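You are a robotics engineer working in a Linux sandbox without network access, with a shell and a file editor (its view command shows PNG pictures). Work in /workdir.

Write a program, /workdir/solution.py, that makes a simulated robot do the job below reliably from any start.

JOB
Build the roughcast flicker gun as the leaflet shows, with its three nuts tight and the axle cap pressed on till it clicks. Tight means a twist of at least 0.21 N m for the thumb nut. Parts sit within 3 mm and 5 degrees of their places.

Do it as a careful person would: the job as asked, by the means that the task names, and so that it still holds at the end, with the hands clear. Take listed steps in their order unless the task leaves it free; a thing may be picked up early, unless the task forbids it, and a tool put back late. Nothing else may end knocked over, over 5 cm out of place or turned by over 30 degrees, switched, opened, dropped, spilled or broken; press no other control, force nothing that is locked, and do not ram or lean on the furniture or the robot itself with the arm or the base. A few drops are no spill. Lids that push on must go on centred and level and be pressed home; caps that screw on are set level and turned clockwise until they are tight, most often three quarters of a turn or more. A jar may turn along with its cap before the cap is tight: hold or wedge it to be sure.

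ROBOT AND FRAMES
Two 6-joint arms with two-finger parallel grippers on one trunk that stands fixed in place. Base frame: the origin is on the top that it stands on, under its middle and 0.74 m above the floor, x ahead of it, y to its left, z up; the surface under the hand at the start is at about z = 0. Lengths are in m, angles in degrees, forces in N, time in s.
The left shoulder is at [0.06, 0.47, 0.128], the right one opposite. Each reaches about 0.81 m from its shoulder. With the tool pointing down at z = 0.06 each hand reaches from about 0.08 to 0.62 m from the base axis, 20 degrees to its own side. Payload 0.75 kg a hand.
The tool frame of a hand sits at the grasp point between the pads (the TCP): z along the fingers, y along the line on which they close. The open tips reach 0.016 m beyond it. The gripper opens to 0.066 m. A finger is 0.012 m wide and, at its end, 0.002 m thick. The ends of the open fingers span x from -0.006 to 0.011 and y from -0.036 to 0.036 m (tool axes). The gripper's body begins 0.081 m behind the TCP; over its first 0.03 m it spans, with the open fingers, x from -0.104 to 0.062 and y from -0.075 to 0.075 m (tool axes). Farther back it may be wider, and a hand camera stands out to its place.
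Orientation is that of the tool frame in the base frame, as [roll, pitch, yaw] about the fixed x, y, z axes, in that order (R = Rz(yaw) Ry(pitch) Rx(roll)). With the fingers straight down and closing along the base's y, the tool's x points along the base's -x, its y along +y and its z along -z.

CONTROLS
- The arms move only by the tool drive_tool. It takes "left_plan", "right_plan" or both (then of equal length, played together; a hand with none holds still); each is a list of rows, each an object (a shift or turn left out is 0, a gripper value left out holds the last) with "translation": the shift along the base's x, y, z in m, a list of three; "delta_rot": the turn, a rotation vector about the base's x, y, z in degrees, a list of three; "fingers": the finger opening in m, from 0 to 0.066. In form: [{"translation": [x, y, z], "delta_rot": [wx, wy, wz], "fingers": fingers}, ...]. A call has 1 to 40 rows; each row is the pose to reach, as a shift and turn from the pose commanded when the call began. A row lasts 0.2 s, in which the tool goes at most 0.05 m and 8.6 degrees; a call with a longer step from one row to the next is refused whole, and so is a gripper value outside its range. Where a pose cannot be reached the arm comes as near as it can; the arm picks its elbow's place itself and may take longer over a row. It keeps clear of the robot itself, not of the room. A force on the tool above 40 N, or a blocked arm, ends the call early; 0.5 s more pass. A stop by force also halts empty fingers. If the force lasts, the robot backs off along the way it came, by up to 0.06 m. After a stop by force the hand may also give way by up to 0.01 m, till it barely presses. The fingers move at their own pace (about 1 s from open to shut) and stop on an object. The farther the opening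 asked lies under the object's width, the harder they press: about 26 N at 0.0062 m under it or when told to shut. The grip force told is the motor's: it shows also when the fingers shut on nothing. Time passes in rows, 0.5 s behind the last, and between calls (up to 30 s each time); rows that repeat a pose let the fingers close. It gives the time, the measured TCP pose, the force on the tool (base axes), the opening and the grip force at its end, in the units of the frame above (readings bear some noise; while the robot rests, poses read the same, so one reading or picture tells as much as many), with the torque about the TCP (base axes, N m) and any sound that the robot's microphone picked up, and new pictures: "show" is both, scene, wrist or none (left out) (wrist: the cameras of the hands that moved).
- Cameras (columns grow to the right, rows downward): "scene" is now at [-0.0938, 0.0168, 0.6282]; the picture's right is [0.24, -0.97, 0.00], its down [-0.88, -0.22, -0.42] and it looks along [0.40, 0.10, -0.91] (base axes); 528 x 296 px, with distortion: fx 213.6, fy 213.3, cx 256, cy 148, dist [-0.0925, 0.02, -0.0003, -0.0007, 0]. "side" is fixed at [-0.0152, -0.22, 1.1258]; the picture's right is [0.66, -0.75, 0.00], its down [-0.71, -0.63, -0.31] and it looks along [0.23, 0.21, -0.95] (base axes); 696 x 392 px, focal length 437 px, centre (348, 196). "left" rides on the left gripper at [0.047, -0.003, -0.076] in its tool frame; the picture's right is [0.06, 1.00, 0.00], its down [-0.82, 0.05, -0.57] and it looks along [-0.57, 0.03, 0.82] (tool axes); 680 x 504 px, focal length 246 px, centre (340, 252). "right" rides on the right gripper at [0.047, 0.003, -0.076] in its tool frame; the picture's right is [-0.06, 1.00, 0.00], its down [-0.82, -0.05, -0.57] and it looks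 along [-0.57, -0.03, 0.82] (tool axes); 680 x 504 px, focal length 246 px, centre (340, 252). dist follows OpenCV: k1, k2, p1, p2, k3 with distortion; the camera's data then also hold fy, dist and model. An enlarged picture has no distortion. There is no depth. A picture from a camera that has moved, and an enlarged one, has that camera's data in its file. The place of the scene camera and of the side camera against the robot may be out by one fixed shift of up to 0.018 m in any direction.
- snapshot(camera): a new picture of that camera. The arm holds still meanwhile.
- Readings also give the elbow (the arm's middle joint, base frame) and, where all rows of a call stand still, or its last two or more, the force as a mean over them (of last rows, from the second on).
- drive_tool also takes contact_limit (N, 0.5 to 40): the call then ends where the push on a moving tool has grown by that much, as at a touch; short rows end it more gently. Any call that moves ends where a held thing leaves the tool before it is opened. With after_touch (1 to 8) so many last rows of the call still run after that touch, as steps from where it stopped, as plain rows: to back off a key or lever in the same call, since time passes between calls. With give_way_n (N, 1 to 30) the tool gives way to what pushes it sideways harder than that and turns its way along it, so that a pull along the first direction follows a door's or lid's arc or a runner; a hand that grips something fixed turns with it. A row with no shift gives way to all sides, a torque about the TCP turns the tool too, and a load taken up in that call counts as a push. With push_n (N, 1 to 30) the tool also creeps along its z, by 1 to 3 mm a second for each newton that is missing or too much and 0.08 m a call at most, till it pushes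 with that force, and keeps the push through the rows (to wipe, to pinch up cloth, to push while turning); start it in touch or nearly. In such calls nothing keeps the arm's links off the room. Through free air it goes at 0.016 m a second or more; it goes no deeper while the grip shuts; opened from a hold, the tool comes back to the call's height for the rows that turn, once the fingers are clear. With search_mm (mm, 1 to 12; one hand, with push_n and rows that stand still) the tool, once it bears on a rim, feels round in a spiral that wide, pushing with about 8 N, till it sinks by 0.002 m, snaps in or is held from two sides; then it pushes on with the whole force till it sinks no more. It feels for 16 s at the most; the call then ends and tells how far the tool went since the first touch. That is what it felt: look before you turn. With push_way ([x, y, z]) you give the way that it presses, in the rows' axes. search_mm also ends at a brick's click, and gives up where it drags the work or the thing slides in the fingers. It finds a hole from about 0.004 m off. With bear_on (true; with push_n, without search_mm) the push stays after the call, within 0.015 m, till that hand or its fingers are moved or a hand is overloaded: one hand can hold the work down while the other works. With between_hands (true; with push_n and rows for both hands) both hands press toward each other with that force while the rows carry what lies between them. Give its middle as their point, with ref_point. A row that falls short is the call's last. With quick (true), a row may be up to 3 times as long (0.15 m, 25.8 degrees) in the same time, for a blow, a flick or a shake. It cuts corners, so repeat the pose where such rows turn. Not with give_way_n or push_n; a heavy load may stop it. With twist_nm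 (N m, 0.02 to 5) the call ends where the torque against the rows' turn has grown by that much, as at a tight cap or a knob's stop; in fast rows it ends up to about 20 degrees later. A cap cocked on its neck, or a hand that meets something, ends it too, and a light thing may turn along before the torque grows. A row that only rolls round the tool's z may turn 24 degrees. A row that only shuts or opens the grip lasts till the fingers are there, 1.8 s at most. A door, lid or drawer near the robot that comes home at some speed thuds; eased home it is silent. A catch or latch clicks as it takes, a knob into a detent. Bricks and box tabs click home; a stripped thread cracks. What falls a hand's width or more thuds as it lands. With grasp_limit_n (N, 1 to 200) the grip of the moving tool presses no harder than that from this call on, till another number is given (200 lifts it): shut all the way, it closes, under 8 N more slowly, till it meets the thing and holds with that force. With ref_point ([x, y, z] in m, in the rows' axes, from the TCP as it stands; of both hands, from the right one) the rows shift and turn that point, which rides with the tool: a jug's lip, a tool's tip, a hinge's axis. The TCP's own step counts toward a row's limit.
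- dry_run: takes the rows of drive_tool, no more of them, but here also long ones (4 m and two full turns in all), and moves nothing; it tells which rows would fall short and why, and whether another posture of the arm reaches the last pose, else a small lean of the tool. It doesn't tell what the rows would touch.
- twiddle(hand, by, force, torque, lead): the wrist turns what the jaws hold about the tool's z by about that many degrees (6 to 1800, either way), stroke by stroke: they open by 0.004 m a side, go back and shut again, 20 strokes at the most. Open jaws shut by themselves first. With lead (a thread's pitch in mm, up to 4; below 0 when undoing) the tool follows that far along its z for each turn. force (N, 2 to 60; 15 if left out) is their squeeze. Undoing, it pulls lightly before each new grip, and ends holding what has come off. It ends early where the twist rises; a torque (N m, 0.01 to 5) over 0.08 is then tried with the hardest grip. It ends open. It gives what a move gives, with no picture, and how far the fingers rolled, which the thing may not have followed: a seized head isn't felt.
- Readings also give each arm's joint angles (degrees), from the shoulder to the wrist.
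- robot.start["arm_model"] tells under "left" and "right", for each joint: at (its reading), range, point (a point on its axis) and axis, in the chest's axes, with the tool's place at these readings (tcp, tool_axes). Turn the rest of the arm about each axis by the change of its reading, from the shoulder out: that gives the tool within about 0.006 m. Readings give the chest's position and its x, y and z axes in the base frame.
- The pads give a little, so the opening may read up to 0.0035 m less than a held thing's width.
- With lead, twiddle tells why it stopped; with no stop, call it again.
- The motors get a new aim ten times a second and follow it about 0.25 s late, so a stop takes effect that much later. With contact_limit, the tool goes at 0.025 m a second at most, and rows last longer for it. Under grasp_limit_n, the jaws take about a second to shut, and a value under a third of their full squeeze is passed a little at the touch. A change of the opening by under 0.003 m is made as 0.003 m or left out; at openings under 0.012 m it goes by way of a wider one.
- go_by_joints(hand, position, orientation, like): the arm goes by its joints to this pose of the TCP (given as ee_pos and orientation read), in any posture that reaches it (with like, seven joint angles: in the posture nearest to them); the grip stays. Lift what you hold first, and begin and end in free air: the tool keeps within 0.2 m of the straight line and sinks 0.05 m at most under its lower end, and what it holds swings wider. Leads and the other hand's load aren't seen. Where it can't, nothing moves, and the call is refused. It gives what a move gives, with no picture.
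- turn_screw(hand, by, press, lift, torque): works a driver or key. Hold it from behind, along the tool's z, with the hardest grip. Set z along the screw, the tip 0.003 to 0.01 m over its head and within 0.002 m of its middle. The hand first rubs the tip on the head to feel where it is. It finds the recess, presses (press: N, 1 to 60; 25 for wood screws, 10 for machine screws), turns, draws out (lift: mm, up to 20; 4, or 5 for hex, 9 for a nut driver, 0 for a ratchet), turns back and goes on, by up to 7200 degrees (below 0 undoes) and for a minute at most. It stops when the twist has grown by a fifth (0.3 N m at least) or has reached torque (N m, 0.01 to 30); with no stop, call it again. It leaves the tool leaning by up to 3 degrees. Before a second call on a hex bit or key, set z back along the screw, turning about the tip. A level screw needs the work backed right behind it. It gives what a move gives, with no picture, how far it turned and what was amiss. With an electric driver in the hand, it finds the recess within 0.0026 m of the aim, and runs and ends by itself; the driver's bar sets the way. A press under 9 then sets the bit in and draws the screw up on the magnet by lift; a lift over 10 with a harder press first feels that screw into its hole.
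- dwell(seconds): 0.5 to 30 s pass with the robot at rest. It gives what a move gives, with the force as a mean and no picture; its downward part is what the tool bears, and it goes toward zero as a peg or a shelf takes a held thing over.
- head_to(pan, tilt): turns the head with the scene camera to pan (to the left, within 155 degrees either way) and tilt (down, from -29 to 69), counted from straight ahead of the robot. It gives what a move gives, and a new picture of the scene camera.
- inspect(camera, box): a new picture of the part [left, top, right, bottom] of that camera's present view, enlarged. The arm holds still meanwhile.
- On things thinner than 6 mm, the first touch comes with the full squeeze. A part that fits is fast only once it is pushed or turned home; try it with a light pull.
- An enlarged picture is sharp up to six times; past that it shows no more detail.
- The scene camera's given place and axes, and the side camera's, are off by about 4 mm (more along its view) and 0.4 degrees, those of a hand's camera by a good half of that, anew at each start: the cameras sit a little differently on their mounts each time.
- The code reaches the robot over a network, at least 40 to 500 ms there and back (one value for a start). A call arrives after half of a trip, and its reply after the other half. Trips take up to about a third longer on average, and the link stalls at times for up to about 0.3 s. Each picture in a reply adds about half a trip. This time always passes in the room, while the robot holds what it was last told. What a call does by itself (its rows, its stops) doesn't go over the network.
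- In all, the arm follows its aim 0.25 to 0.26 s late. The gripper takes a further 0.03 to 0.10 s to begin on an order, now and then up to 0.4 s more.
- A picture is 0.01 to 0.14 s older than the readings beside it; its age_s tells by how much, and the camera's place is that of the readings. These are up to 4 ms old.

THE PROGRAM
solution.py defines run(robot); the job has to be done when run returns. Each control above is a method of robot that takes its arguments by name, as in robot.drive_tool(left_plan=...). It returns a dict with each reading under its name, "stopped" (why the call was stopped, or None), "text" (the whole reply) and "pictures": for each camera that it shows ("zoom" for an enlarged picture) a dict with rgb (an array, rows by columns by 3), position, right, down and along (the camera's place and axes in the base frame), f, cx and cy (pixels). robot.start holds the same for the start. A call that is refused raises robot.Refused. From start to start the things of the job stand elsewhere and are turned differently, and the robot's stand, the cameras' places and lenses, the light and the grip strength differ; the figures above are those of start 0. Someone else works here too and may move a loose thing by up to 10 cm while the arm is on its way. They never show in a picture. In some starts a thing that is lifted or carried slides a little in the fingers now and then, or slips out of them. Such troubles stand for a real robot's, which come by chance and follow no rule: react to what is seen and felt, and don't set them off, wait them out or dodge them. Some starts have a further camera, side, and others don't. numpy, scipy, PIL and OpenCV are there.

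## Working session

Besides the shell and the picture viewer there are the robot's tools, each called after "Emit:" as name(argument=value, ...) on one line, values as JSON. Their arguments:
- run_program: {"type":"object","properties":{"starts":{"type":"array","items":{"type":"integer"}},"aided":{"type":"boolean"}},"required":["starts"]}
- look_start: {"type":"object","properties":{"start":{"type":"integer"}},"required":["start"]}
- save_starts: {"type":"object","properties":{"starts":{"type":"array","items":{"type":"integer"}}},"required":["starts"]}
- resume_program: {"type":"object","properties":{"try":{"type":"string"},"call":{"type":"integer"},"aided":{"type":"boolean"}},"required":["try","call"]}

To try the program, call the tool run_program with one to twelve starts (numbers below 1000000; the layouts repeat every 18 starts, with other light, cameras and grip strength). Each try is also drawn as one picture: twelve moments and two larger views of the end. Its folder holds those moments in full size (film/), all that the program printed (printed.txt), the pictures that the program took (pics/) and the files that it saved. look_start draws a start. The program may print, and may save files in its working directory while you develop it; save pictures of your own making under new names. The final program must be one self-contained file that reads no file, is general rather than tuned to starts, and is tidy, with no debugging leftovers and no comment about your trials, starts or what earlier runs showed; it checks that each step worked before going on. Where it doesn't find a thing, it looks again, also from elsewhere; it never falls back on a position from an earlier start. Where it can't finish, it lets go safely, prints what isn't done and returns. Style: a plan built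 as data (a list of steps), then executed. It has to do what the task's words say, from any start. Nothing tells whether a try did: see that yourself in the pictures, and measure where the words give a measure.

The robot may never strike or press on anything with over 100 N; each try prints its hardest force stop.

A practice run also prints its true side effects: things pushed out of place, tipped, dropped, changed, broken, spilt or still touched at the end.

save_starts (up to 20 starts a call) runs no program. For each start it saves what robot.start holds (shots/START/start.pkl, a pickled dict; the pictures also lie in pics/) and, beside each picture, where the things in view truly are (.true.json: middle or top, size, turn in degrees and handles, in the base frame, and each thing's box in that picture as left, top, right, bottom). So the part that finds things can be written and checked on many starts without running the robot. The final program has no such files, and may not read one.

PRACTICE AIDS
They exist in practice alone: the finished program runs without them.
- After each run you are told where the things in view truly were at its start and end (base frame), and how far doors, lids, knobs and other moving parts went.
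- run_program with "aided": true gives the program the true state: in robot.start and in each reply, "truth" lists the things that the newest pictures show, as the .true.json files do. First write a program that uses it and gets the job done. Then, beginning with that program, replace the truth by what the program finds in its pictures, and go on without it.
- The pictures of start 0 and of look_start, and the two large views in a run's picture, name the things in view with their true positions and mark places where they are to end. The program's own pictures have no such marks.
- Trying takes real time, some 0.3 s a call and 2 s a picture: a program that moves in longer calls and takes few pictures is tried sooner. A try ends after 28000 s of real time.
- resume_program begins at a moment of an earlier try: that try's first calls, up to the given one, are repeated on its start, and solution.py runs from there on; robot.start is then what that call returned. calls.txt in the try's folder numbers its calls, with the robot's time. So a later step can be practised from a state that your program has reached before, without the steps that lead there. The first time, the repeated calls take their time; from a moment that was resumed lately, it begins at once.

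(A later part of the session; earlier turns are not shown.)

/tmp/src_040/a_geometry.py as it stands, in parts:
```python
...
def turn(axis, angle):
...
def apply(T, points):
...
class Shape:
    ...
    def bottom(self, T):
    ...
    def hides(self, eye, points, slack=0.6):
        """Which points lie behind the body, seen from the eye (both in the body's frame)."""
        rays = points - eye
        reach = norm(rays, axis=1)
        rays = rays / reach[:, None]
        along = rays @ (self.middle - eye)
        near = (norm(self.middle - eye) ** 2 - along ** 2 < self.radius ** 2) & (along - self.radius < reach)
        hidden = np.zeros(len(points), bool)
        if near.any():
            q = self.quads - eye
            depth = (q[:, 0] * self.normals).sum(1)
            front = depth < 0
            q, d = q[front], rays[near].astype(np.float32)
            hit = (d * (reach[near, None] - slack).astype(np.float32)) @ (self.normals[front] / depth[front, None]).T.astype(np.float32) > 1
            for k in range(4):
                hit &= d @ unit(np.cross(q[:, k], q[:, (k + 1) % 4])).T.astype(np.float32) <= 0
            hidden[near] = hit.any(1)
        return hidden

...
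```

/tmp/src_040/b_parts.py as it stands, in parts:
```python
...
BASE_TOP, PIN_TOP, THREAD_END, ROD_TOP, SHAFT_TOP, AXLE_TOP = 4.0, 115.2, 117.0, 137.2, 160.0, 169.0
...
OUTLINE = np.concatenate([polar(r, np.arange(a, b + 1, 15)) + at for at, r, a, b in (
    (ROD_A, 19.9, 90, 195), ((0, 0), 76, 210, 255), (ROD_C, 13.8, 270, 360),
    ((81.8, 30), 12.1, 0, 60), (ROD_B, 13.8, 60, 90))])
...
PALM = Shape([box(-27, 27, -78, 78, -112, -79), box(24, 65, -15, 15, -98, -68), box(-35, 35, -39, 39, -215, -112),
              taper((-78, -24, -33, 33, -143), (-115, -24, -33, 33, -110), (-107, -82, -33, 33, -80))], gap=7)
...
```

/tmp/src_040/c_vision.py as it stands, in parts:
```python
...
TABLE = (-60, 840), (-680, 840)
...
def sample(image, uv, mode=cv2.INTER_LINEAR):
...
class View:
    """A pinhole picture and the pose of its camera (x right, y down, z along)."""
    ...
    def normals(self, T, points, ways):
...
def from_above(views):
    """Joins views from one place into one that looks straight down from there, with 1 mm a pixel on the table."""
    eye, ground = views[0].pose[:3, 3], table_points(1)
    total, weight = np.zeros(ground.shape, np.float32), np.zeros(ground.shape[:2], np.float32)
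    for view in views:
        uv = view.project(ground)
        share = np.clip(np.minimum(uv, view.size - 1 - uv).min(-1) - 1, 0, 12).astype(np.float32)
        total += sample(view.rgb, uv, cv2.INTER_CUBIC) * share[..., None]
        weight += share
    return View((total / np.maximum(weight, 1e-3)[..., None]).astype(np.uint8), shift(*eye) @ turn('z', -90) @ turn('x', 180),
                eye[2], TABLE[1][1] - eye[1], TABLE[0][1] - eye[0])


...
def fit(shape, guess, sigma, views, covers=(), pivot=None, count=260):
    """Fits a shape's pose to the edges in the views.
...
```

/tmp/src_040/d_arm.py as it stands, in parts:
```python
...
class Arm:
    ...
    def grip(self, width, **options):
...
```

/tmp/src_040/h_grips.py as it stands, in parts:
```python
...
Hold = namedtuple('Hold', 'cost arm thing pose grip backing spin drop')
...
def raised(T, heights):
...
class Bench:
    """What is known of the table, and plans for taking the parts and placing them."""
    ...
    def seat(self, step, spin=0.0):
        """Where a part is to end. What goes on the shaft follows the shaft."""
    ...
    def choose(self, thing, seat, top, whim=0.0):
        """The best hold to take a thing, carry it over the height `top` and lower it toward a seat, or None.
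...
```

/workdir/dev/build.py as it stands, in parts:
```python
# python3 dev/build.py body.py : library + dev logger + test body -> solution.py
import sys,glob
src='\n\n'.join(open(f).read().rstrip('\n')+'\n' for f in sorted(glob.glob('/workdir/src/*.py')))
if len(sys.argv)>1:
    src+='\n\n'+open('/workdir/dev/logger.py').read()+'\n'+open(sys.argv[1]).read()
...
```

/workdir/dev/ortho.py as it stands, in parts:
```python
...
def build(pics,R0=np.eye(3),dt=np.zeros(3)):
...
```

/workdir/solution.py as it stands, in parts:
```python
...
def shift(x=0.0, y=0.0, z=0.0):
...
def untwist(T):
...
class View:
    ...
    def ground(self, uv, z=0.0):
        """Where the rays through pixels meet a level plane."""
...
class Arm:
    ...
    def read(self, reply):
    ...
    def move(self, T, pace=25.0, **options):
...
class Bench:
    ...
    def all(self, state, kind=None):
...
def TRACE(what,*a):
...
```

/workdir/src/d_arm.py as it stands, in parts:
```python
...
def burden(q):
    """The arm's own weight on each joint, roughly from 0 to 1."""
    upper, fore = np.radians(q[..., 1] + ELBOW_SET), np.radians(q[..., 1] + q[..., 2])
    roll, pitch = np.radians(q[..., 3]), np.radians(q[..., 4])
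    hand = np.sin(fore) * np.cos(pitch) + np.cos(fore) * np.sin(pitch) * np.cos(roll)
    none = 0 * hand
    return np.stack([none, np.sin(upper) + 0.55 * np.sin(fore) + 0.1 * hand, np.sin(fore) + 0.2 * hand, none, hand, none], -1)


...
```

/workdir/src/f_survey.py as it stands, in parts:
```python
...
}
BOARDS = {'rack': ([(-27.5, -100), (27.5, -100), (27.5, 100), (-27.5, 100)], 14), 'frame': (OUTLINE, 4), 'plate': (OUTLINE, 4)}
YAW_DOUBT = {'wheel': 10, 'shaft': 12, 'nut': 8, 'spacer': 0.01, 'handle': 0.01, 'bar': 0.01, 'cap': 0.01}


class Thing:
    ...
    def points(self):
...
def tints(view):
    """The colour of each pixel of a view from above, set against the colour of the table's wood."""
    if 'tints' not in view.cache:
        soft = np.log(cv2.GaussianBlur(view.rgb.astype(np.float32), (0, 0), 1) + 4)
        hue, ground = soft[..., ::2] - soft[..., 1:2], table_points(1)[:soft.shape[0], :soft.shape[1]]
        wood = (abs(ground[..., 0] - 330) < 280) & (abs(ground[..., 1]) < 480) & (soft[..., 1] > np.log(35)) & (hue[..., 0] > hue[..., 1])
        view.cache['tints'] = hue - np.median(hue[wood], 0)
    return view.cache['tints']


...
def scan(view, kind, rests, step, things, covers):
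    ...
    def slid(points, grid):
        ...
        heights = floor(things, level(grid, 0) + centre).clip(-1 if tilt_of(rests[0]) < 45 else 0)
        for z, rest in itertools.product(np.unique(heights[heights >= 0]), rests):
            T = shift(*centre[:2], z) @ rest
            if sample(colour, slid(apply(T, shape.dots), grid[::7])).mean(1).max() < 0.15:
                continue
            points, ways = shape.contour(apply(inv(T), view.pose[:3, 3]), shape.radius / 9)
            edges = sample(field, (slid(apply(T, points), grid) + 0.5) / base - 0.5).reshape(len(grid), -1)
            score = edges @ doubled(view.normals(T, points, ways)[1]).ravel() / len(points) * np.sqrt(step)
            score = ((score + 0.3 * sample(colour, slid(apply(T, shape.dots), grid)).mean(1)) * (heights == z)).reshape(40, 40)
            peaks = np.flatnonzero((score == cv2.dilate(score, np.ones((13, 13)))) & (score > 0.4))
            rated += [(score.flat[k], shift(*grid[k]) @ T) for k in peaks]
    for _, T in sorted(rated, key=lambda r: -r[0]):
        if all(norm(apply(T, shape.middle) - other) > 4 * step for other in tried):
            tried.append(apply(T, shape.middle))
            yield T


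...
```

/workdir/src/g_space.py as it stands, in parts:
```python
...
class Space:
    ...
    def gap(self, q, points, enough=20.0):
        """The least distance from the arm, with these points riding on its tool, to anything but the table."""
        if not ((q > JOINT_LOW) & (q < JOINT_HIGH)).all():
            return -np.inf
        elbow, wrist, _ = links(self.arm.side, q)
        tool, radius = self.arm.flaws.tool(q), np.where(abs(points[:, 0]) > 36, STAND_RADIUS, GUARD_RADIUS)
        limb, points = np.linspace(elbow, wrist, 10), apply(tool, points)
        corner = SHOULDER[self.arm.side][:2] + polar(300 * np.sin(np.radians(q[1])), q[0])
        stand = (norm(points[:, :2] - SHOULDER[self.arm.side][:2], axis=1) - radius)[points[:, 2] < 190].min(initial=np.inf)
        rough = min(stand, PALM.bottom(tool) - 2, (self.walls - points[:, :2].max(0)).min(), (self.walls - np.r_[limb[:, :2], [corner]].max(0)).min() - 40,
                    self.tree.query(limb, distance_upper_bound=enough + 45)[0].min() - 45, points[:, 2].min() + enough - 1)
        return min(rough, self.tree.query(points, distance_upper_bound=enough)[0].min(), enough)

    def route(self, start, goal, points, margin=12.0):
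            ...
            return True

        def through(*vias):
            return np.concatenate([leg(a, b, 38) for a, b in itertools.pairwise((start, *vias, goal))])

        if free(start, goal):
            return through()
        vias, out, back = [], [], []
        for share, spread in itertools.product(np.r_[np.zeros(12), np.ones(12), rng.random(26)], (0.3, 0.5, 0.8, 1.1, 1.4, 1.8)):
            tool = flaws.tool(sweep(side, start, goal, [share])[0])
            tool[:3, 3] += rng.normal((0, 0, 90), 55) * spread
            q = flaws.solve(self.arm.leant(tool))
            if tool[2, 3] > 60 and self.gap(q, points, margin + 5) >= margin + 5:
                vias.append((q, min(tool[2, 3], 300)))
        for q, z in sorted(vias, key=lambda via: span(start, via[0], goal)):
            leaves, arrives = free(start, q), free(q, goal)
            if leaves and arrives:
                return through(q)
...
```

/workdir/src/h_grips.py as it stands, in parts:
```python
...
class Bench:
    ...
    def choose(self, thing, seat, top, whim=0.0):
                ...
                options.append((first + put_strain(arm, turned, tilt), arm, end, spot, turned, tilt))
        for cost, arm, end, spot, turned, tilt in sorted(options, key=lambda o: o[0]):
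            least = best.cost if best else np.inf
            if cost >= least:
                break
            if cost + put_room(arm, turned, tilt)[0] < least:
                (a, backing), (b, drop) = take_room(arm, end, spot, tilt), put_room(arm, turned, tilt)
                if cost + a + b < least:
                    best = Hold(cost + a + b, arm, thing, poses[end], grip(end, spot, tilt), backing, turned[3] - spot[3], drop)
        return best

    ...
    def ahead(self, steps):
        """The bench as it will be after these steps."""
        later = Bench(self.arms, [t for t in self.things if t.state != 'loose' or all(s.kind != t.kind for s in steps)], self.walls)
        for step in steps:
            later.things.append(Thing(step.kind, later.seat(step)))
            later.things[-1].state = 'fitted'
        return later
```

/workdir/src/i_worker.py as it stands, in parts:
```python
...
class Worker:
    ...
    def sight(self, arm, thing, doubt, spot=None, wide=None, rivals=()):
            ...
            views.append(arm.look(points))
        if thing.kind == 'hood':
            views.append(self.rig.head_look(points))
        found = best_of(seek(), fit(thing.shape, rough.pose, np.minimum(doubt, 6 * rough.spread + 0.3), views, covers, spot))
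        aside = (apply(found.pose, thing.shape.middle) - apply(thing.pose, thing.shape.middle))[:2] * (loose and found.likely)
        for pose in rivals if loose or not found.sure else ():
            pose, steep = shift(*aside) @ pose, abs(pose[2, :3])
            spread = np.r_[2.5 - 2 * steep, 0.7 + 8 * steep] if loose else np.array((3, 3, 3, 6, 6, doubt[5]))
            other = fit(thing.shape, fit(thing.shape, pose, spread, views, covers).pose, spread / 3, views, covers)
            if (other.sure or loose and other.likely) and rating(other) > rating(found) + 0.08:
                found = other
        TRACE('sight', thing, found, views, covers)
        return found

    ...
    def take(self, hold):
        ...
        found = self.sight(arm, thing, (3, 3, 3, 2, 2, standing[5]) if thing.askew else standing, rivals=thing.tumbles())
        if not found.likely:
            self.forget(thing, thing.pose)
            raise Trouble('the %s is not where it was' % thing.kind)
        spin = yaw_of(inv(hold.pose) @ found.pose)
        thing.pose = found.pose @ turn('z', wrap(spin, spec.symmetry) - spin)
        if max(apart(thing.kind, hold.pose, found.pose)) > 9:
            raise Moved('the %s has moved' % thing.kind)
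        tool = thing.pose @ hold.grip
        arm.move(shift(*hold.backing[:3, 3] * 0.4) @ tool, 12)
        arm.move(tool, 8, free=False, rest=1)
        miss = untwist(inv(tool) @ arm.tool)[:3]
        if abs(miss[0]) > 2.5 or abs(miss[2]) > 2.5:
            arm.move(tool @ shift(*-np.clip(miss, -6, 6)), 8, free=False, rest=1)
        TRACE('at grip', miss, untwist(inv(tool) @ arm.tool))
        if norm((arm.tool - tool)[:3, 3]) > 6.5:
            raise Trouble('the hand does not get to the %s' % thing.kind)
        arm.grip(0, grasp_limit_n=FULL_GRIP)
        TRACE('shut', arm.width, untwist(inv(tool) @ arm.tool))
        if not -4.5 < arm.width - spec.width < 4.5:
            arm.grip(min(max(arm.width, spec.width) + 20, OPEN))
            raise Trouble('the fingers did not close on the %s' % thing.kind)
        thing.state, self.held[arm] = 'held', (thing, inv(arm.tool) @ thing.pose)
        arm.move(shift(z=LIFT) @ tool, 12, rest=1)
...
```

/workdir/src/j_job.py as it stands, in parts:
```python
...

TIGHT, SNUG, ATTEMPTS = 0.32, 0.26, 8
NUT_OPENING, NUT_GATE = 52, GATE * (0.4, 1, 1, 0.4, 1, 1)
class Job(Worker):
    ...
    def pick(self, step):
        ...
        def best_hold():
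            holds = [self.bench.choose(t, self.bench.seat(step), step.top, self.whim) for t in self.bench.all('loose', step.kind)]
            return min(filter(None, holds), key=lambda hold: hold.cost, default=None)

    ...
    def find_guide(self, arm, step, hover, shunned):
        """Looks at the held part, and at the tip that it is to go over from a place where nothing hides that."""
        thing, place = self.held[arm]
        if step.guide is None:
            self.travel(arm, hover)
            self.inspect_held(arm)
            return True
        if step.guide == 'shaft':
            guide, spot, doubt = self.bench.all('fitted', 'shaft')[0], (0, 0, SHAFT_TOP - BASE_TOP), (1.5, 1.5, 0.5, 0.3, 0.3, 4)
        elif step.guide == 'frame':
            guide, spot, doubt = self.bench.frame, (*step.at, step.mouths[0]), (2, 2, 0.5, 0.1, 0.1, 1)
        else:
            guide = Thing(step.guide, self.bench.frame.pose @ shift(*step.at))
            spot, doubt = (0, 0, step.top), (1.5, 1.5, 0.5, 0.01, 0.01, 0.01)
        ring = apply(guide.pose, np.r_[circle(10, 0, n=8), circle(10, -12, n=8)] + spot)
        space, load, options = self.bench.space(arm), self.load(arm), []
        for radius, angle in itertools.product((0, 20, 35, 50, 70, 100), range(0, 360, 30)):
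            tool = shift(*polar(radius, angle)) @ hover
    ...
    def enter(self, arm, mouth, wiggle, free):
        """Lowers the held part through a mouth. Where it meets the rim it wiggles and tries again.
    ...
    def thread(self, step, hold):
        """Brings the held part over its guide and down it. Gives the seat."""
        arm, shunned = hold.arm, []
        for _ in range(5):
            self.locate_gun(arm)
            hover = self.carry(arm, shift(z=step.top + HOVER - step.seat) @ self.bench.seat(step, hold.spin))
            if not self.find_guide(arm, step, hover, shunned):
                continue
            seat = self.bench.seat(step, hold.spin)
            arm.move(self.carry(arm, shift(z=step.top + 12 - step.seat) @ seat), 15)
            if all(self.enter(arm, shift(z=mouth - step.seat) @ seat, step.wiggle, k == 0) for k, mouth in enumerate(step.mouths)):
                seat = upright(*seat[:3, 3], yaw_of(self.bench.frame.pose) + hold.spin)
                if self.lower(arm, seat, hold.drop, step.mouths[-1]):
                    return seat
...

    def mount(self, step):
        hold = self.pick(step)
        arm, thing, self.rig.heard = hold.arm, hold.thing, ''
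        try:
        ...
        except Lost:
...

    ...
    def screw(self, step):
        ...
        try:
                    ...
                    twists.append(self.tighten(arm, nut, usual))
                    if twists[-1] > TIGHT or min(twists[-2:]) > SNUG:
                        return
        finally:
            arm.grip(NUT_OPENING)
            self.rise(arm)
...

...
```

View /tmp/m.png

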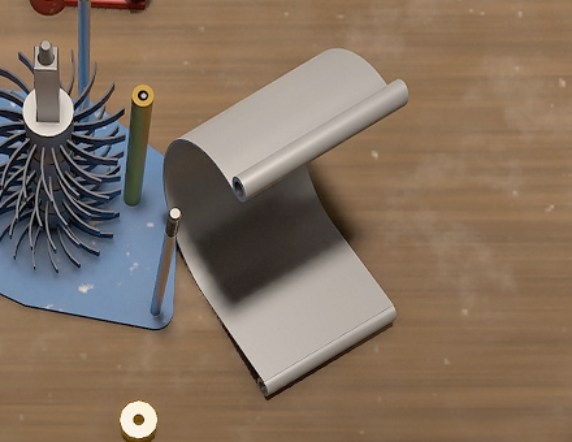

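```bash
cd /workdir; python3 - <<'E'
def edit(p,*pairs):
    s=open(p).read()
    for a,b in pairs:
        assert s.count(a)==1,(p,a,s.count(a)); s=s.replace(a,b)
    open(p,'w').write(s)
edit('src/i_worker.py',
('''        tool = thing.pose @ hold.grip
        arm.move(shift(*hold.backing[:3, 3] * 0.4) @ tool, 12)
        arm.move(tool, 8, free=False, rest=1)
        miss = untwist(inv(tool) @ arm.tool)[:3]
        if abs(miss[0]) > 2.5 or abs(miss[2]) > 2.5:
            arm.move(tool @ shift(*-np.clip(miss, -6, 6)), 8, free=False, rest=1)
        TRACE('at grip', miss, untwist(inv(tool) @ arm.tool))
        if norm''','''        aim = tool = thing.pose @ hold.grip
        for gain in (0.8, 0.6, 0):
            arm.move(shift(*hold.backing[:3, 3] * 0.4) @ aim, 12)
            arm.move(aim, 8, free=False, rest=1)
            miss = untwist(inv(tool) @ arm.tool)[:3]
            TRACE('at grip', gain, miss)
            if abs(miss[::2]).max() < 2.5:
                break
            aim = aim @ shift(*-gain * np.clip(miss, -5, 5))
        if norm'''))
edit('src/f_survey.py',
('''        wood = (abs(ground[..., 0] - 330) < 280) & (abs(ground[..., 1]) < 480) & (soft[..., 1] > np.log(35)) & (hue[..., 0] > hue[..., 1])
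        view.cache['tints'] = hue - np.median(hue[wood], 0)
''','''        wood = (soft[..., 1] > np.log(35)) & (hue[..., 0] > hue[..., 1])
        middle = wood & (abs(ground[..., :2] - (330, 0)) < (280, 480)).all(2)
        view.cache['tints'] = hue - np.median(hue[middle if middle.any() else wood], 0)
'''))
edit('src/j_job.py',("0.32, 0.26, 8","0.32, 0.26, 10"))
edit('dev/build.py',("if len(sys.argv)>1:","if len(sys.argv)==1:\n    src=''.join(l for l in src.splitlines(True) if not l.lstrip().startswith('TRACE('))\n    assert 'TRACE' not in src\nelse:"))
E
python3 dev/build.py; python3 -m pyflakes solution.py 2>&1 | head; awk 'length>125 {print FILENAME":"FNR": "length}' src/*.py; python3 - <<'E'
import ast,re,collections
src=open('/workdir/solution.py').read(); tree=ast.parse(src)
words=collections.Counter(re.findall(r'\w+',src))
for n in ast.walk(tree):
    if isinstance(n,(ast.FunctionDef,ast.ClassDef)) and words[n.name]<2: print('unused',n.name)
    if isinstance(n,ast.FunctionDef):
        st={x.id for x in ast.walk(n) if isinstance(x,ast.Name) and isinstance(x.ctx,ast.Store)}|{a.arg for a in n.args.args}
        ld={x.id for x in ast.walk(n) if isinstance(x,ast.Name) and isinstance(x.ctx,ast.Load)}
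        if st-ld-{'_','self','step'}: print(n.name,st-ld-{'_','self'})
for n in tree.body:
    if isinstance(n,ast.Assign):
        for x in ast.walk(n.targets[0]):
            if isinstance(x,ast.Name) and words[x.id]<2: print('unused',x.id)
E
grep -n "#" solution.py | head -20; grep -c "" solution.py; grep -n "open(\|truth\|pickle" solution.py
```

```text
python3.13: No module named pyflakes
src/a_geometry.py:187: 140
src/c_vision.py:137: 126
src/d_arm.py:47: 126
src/f_survey.py:20: 127
src/f_survey.py:126: 127
src/g_space.py:28: 155
src/g_space.py:57: 129
src/h_grips.py:147: 128
src/h_grips.py:196: 132
src/i_worker.py:130: 126
src/j_job.py:74: 130
src/j_job.py:100: 129
src/j_job.py:169: 131
unused run
mount {'thing'}
29:# ---------------------------------------------------------------- geometry
207:# ---------------------------------------------------------------- the kit and the hand
271:# ---------------------------------------------------------------- vision
551:# ---------------------------------------------------------------- the arms
813:# ---------------------------------------------------------------- the robot as a whole
928:# ---------------------------------------------------------------- finding the parts
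1117:# ---------------------------------------------------------------- free space
1191:# ---------------------------------------------------------------- ways to hold the parts
1393:# ---------------------------------------------------------------- looking, taking and letting go
1633:# ---------------------------------------------------------------- the job
2000
```

```bash
cd /workdir; python3 - <<'E'
def edit(p,*pairs):
    s=open(p).read()
    for a,b in pairs:
        assert s.count(a)==1,(p,a,s.count(a)); s=s.replace(a,b)
    open(p,'w').write(s)
edit('src/j_job.py',
("arm, thing, self.rig.heard = hold.arm, hold.thing, ''","arm, self.rig.heard = hold.arm, ''"),
('''            holds = [self.bench.choose(t, self.bench.seat(step), step.top, self.whim) for t in self.bench.all('loose', step.kind)]
''','''            seat = self.bench.seat(step)
            holds = [self.bench.choose(t, seat, step.top, self.whim) for t in self.bench.all('loose', step.kind)]
'''),
('''            guide, spot, doubt = self.bench.all('fitted', 'shaft')[0], (0, 0, SHAFT_TOP - BASE_TOP), (1.5, 1.5, 0.5, 0.3, 0.3, 4)
''','''            guide = self.bench.all('fitted', 'shaft')[0]
            spot, doubt = (0, 0, SHAFT_TOP - BASE_TOP), (1.5, 1.5, 0.5, 0.3, 0.3, 4)
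'''),
('''            if all(self.enter(arm, shift(z=mouth - step.seat) @ seat, step.wiggle, k == 0) for k, mouth in enumerate(step.mouths)):
''','''            mouths = raised(seat, np.subtract(step.mouths, step.seat))
            if all(self.enter(arm, mouth, step.wiggle, k == 0) for k, mouth in enumerate(mouths)):
'''))
edit('src/a_geometry.py',
('''            hit = (d * (reach[near, None] - slack).astype(np.float32)) @ (self.normals[front] / depth[front, None]).T.astype(np.float32) > 1
''','''            planes = (self.normals[front] / depth[front, None]).astype(np.float32)
            hit = (d * (reach[near, None] - slack).astype(np.float32)) @ planes.T > 1
'''))
edit('src/c_vision.py',
('''    return View((total / np.maximum(weight, 1e-3)[..., None]).astype(np.uint8), shift(*eye) @ turn('z', -90) @ turn('x', 180),
                eye[2], TABLE[1][1] - eye[1], TABLE[0][1] - eye[0])
''','''    rgb = (total / np.maximum(weight, 1e-3)[..., None]).astype(np.uint8)
    return View(rgb, shift(*eye) @ turn('z', -90) @ turn('x', 180), eye[2], TABLE[1][1] - eye[1], TABLE[0][1] - eye[0])
'''))
edit('src/d_arm.py',
('''    return np.stack([none, np.sin(upper) + 0.55 * np.sin(fore) + 0.1 * hand, np.sin(fore) + 0.2 * hand, none, hand, none], -1)
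''','''    shoulder, elbow = np.sin(upper) + 0.55 * np.sin(fore) + 0.1 * hand, np.sin(fore) + 0.2 * hand
    return np.stack([none, shoulder, elbow, none, hand, none], -1)
'''))
edit('src/f_survey.py',
('''BOARDS = {'rack': ([(-27.5, -100), (27.5, -100), (27.5, 100), (-27.5, 100)], 14), 'frame': (OUTLINE, 4), 'plate': (OUTLINE, 4)}
''','''BOARDS = {'rack': ([(-27.5, -100), (27.5, -100), (27.5, 100), (-27.5, 100)], 14),
          'frame': (OUTLINE, 4), 'plate': (OUTLINE, 4)}
'''),
('''            score = ((score + 0.3 * sample(colour, slid(apply(T, shape.dots), grid)).mean(1)) * (heights == z)).reshape(40, 40)
''','''            score = score + 0.3 * sample(colour, slid(apply(T, shape.dots), grid)).mean(1)
            score = (score * (heights == z)).reshape(40, 40)
'''))
edit('src/g_space.py',
('''        rough = min(stand, PALM.bottom(tool) - 2, (self.walls - points[:, :2].max(0)).min(), (self.walls - np.r_[limb[:, :2], [corner]].max(0)).min() - 40,
                    self.tree''','''        wall = (self.walls - np.r_[points[:, :2], limb[:, :2] + 40, [corner + 40]].max(0)).min()
        rough = min(stand, wall, PALM.bottom(tool) - 2,
                    self.tree'''),
('''        for share, spread in itertools.product(np.r_[np.zeros(12), np.ones(12), rng.random(26)], (0.3, 0.5, 0.8, 1.1, 1.4, 1.8)):
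''','''        shares = np.r_[np.zeros(12), np.ones(12), rng.random(26)]
        for share, spread in itertools.product(shares, (0.3, 0.5, 0.8, 1.1, 1.4, 1.8)):
'''))
edit('src/h_grips.py',
('''                    best = Hold(cost + a + b, arm, thing, poses[end], grip(end, spot, tilt), backing, turned[3] - spot[3], drop)
''','''                    spin = turned[3] - spot[3]
                    best = Hold(cost + a + b, arm, thing, poses[end], grip(end, spot, tilt), backing, spin, drop)
'''),
('''        later = Bench(self.arms, [t for t in self.things if t.state != 'loose' or all(s.kind != t.kind for s in steps)], self.walls)
''','''        left = [t for t in self.things if t.state != 'loose' or all(s.kind != t.kind for s in steps)]
        later = Bench(self.arms, left, self.walls)
'''))
edit('src/i_worker.py',
('''            other = fit(thing.shape, fit(thing.shape, pose, spread, views, covers).pose, spread / 3, views, covers)
''','''            other = fit(thing.shape, fit(thing.shape, pose, spread, views, covers).pose, spread / 3, views, covers)
'''))
E
sed -n 130p src/i_worker.py; python3 dev/build.py; python3 /tmp/col.py runs/040_start63/sights/085_survey.pkl runs/039_start54/sights/081_survey.pkl; cat dev/dry.py | head -30
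```

```text
        aside = (apply(found.pose, thing.shape.middle) - apply(thing.pose, thing.shape.middle))[:2] * (loose and found.likely)
040_start63/sig 085 1s han 0.50 {}
039_start54/sig 081 5s bar<346 527 13 t98> 0.75 {}
# kinematic stand-in for the robot: planning only
exec(open('/workdir/dev/look.py').read())
exec(open('/workdir/dev/logger.py').read().replace("OUT=open('trace.txt','w')","OUT=sys.stdout").replace('def TRACE','def TRACE0').replace('def survey(','def survey1('))
class Fake:
    start={}; last={'time_s':0}; log=[]
def offline(path):
    r=Fake(); job=load_state(r,path); return job
def dry():
    def play(self,path,*a,fingers=None,**k):
        for q in path:
            if np.isnan(q).any(): raise Trouble('unreachable')
            if not ((q>JOINT_LOW)&(q<JOINT_HIGH)).all(): raise Trouble('limits %s'%q)
        if fingers: self.width=fingers
        self.q=self.goal=q; return {'stopped':None}
    def grip(self,width,**k): self.width=width if width>0 else GRIPS[DEV['kind']].width-1
    def roll(self,angle,*a,**k):
        self.q=self.goal=self.goal+(0,0,0,0,0,angle); self.torque=0.1+0.4*(angle==4)
        return {'stopped':'twist_nm' in k}
    Arm.play=play; Arm.regain=lambda s:None; Arm.grip=grip; Arm.look=lambda s,p=None:1; Arm.roll=roll
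    def sight(s,arm,thing,*a,**k):
        s.covers(arm); DEV['kind']=thing.kind if thing.kind in GRIPS else DEV.get('kind')
        if thing.kind=='nut' and thing.state=='fitted': thing.pose[2,3]=121
        return Fit(thing.pose,1,1,1,np.zeros(6))
    Worker.sight=sight; Worker.locate_gun=lambda *a:None; Worker.look_around=lambda s:None
```

```bash
cd /workdir; python3 - <<'E'
def edit(p,*pairs):
    s=open(p).read()
    for a,b in pairs:
        assert s.count(a)==1,(p,a,s.count(a)); s=s.replace(a,b)
    open(p,'w').write(s)
edit('src/i_worker.py',
('''        aside = (apply(found.pose, thing.shape.middle) - apply(thing.pose, thing.shape.middle))[:2] * (loose and found.likely)
''','''        aside = apply(found.pose - thing.pose, thing.shape.middle)[:2] * (loose and found.likely)
'''))
edit('src/j_job.py',
('''min(twists[-2:]) > SNUG:
                        return
''','''min(twists[-2:]) > SNUG:
                        print('%s: it bears %.2f N m' % (step.name, twists[-1]))
                        return
'''))
E
python3 dev/build.py; cp solution.py /tmp/final_a.py; tail -60 solution.py
```

```text
        for _ in range(14):
            arm.roll(4)
            twists.append(arm.torque - idle)
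            if min(twists[-2:]) > TIGHT and len(twists) > 1:
                return min(twists[-2:])
        return sorted(twists)[-3]

    def finish(self, step):
        self.park(*self.arms)

    def let_go(self):
        with contextlib.suppress(Trouble, ValueError):
            self.free_hands()
        for arm in list(self.held):
            with contextlib.suppress(Trouble, ValueError):
                arm.move(shift(z=-apply(arm.tool, self.load(arm))[:, 2].min()) @ arm.tool, 5, free=False, contact_limit=8)
                self.release(arm, self.part(arm), 'loose')
                self.rise(arm)


AXLE, ON_SHAFT, ON_ROD = (0, 0), ('shaft', AXLE_TOP, [SHAFT_TOP]), ('rod', ROD_TOP, [ROD_TOP])
PLAN = [
    Step('calibrate and look over the table', 'get_ready'),
    *(Step('find the ' + kind, 'find', kind) for kind in ('shaft', 'bar', 'handle', 'hood', 'crank')),
    Step('bring the crank within reach', 'stage', 'crank'),
    Step('square shaft', 'mount', 'shaft', AXLE, 4, 'frame', AXLE_TOP, [AXLE_TOP]),
    Step('first wheel', 'mount', 'wheel', AXLE, 7, *ON_SHAFT),
    Step('first spacer', 'mount', 'spacer', AXLE, 25, *ON_SHAFT),
    Step('second wheel', 'mount', 'wheel', AXLE, 37, *ON_SHAFT),
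    Step('second spacer', 'mount', 'spacer', AXLE, 55, *ON_SHAFT),
    Step('third wheel', 'mount', 'wheel', AXLE, 67, *ON_SHAFT),
    Step('third spacer', 'mount', 'spacer', AXLE, 85, *ON_SHAFT),
    Step('fourth wheel', 'mount', 'wheel', AXLE, 97, *ON_SHAFT),
    Step('handle', 'mount', 'handle', ROD_A, 4, 'frame', ROD_TOP, [ROD_TOP, THREAD_END]),
    Step('flicker bar', 'mount', 'bar', PIN_D, 4, 'frame', PIN_TOP + 20, [PIN_TOP]),
    Step('hood', 'mount', 'hood', AXLE, 4, None, AXLE_TOP, [ROD_TOP, THREAD_END], wiggle=1.2),
    Step('upper plate', 'mount', 'plate', AXLE, 117, None, AXLE_TOP, [SHAFT_TOP, ROD_TOP], wiggle=2),
    Step('set on the first nut', 'mount', 'nut', ROD_A, 129, *ON_ROD),
    Step('tighten the first nut', 'screw', 'nut', ROD_A, 121),
    Step('set on the second nut', 'mount', 'nut', ROD_B, 129, *ON_ROD),
    Step('tighten the second nut', 'screw', 'nut', ROD_B, 121),
    Step('set on the third nut', 'mount', 'nut', ROD_C, 129, *ON_ROD),
    Step('tighten the third nut', 'screw', 'nut', ROD_C, 121),
    Step('crank', 'mount', 'crank', AXLE, 143, *ON_SHAFT),
    Step('axle cap', 'mount', 'cap', AXLE, 160, 'axle', AXLE_TOP, [AXLE_TOP]),
    Step('press the cap home', 'press'),
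    Step('take the hands away', 'finish'),
]


def run(robot):
    job = Job(robot)
    for k, step in enumerate(PLAN):
        try:
            job.do(step)
        except Exception as trouble:
            job.let_go()
            print('Stopped at "%s": %s. Not done: %s.' % (step.name, trouble, ', '.join(s.name for s in PLAN[k:])))
            return
    print('The flicker gun is built.')
```

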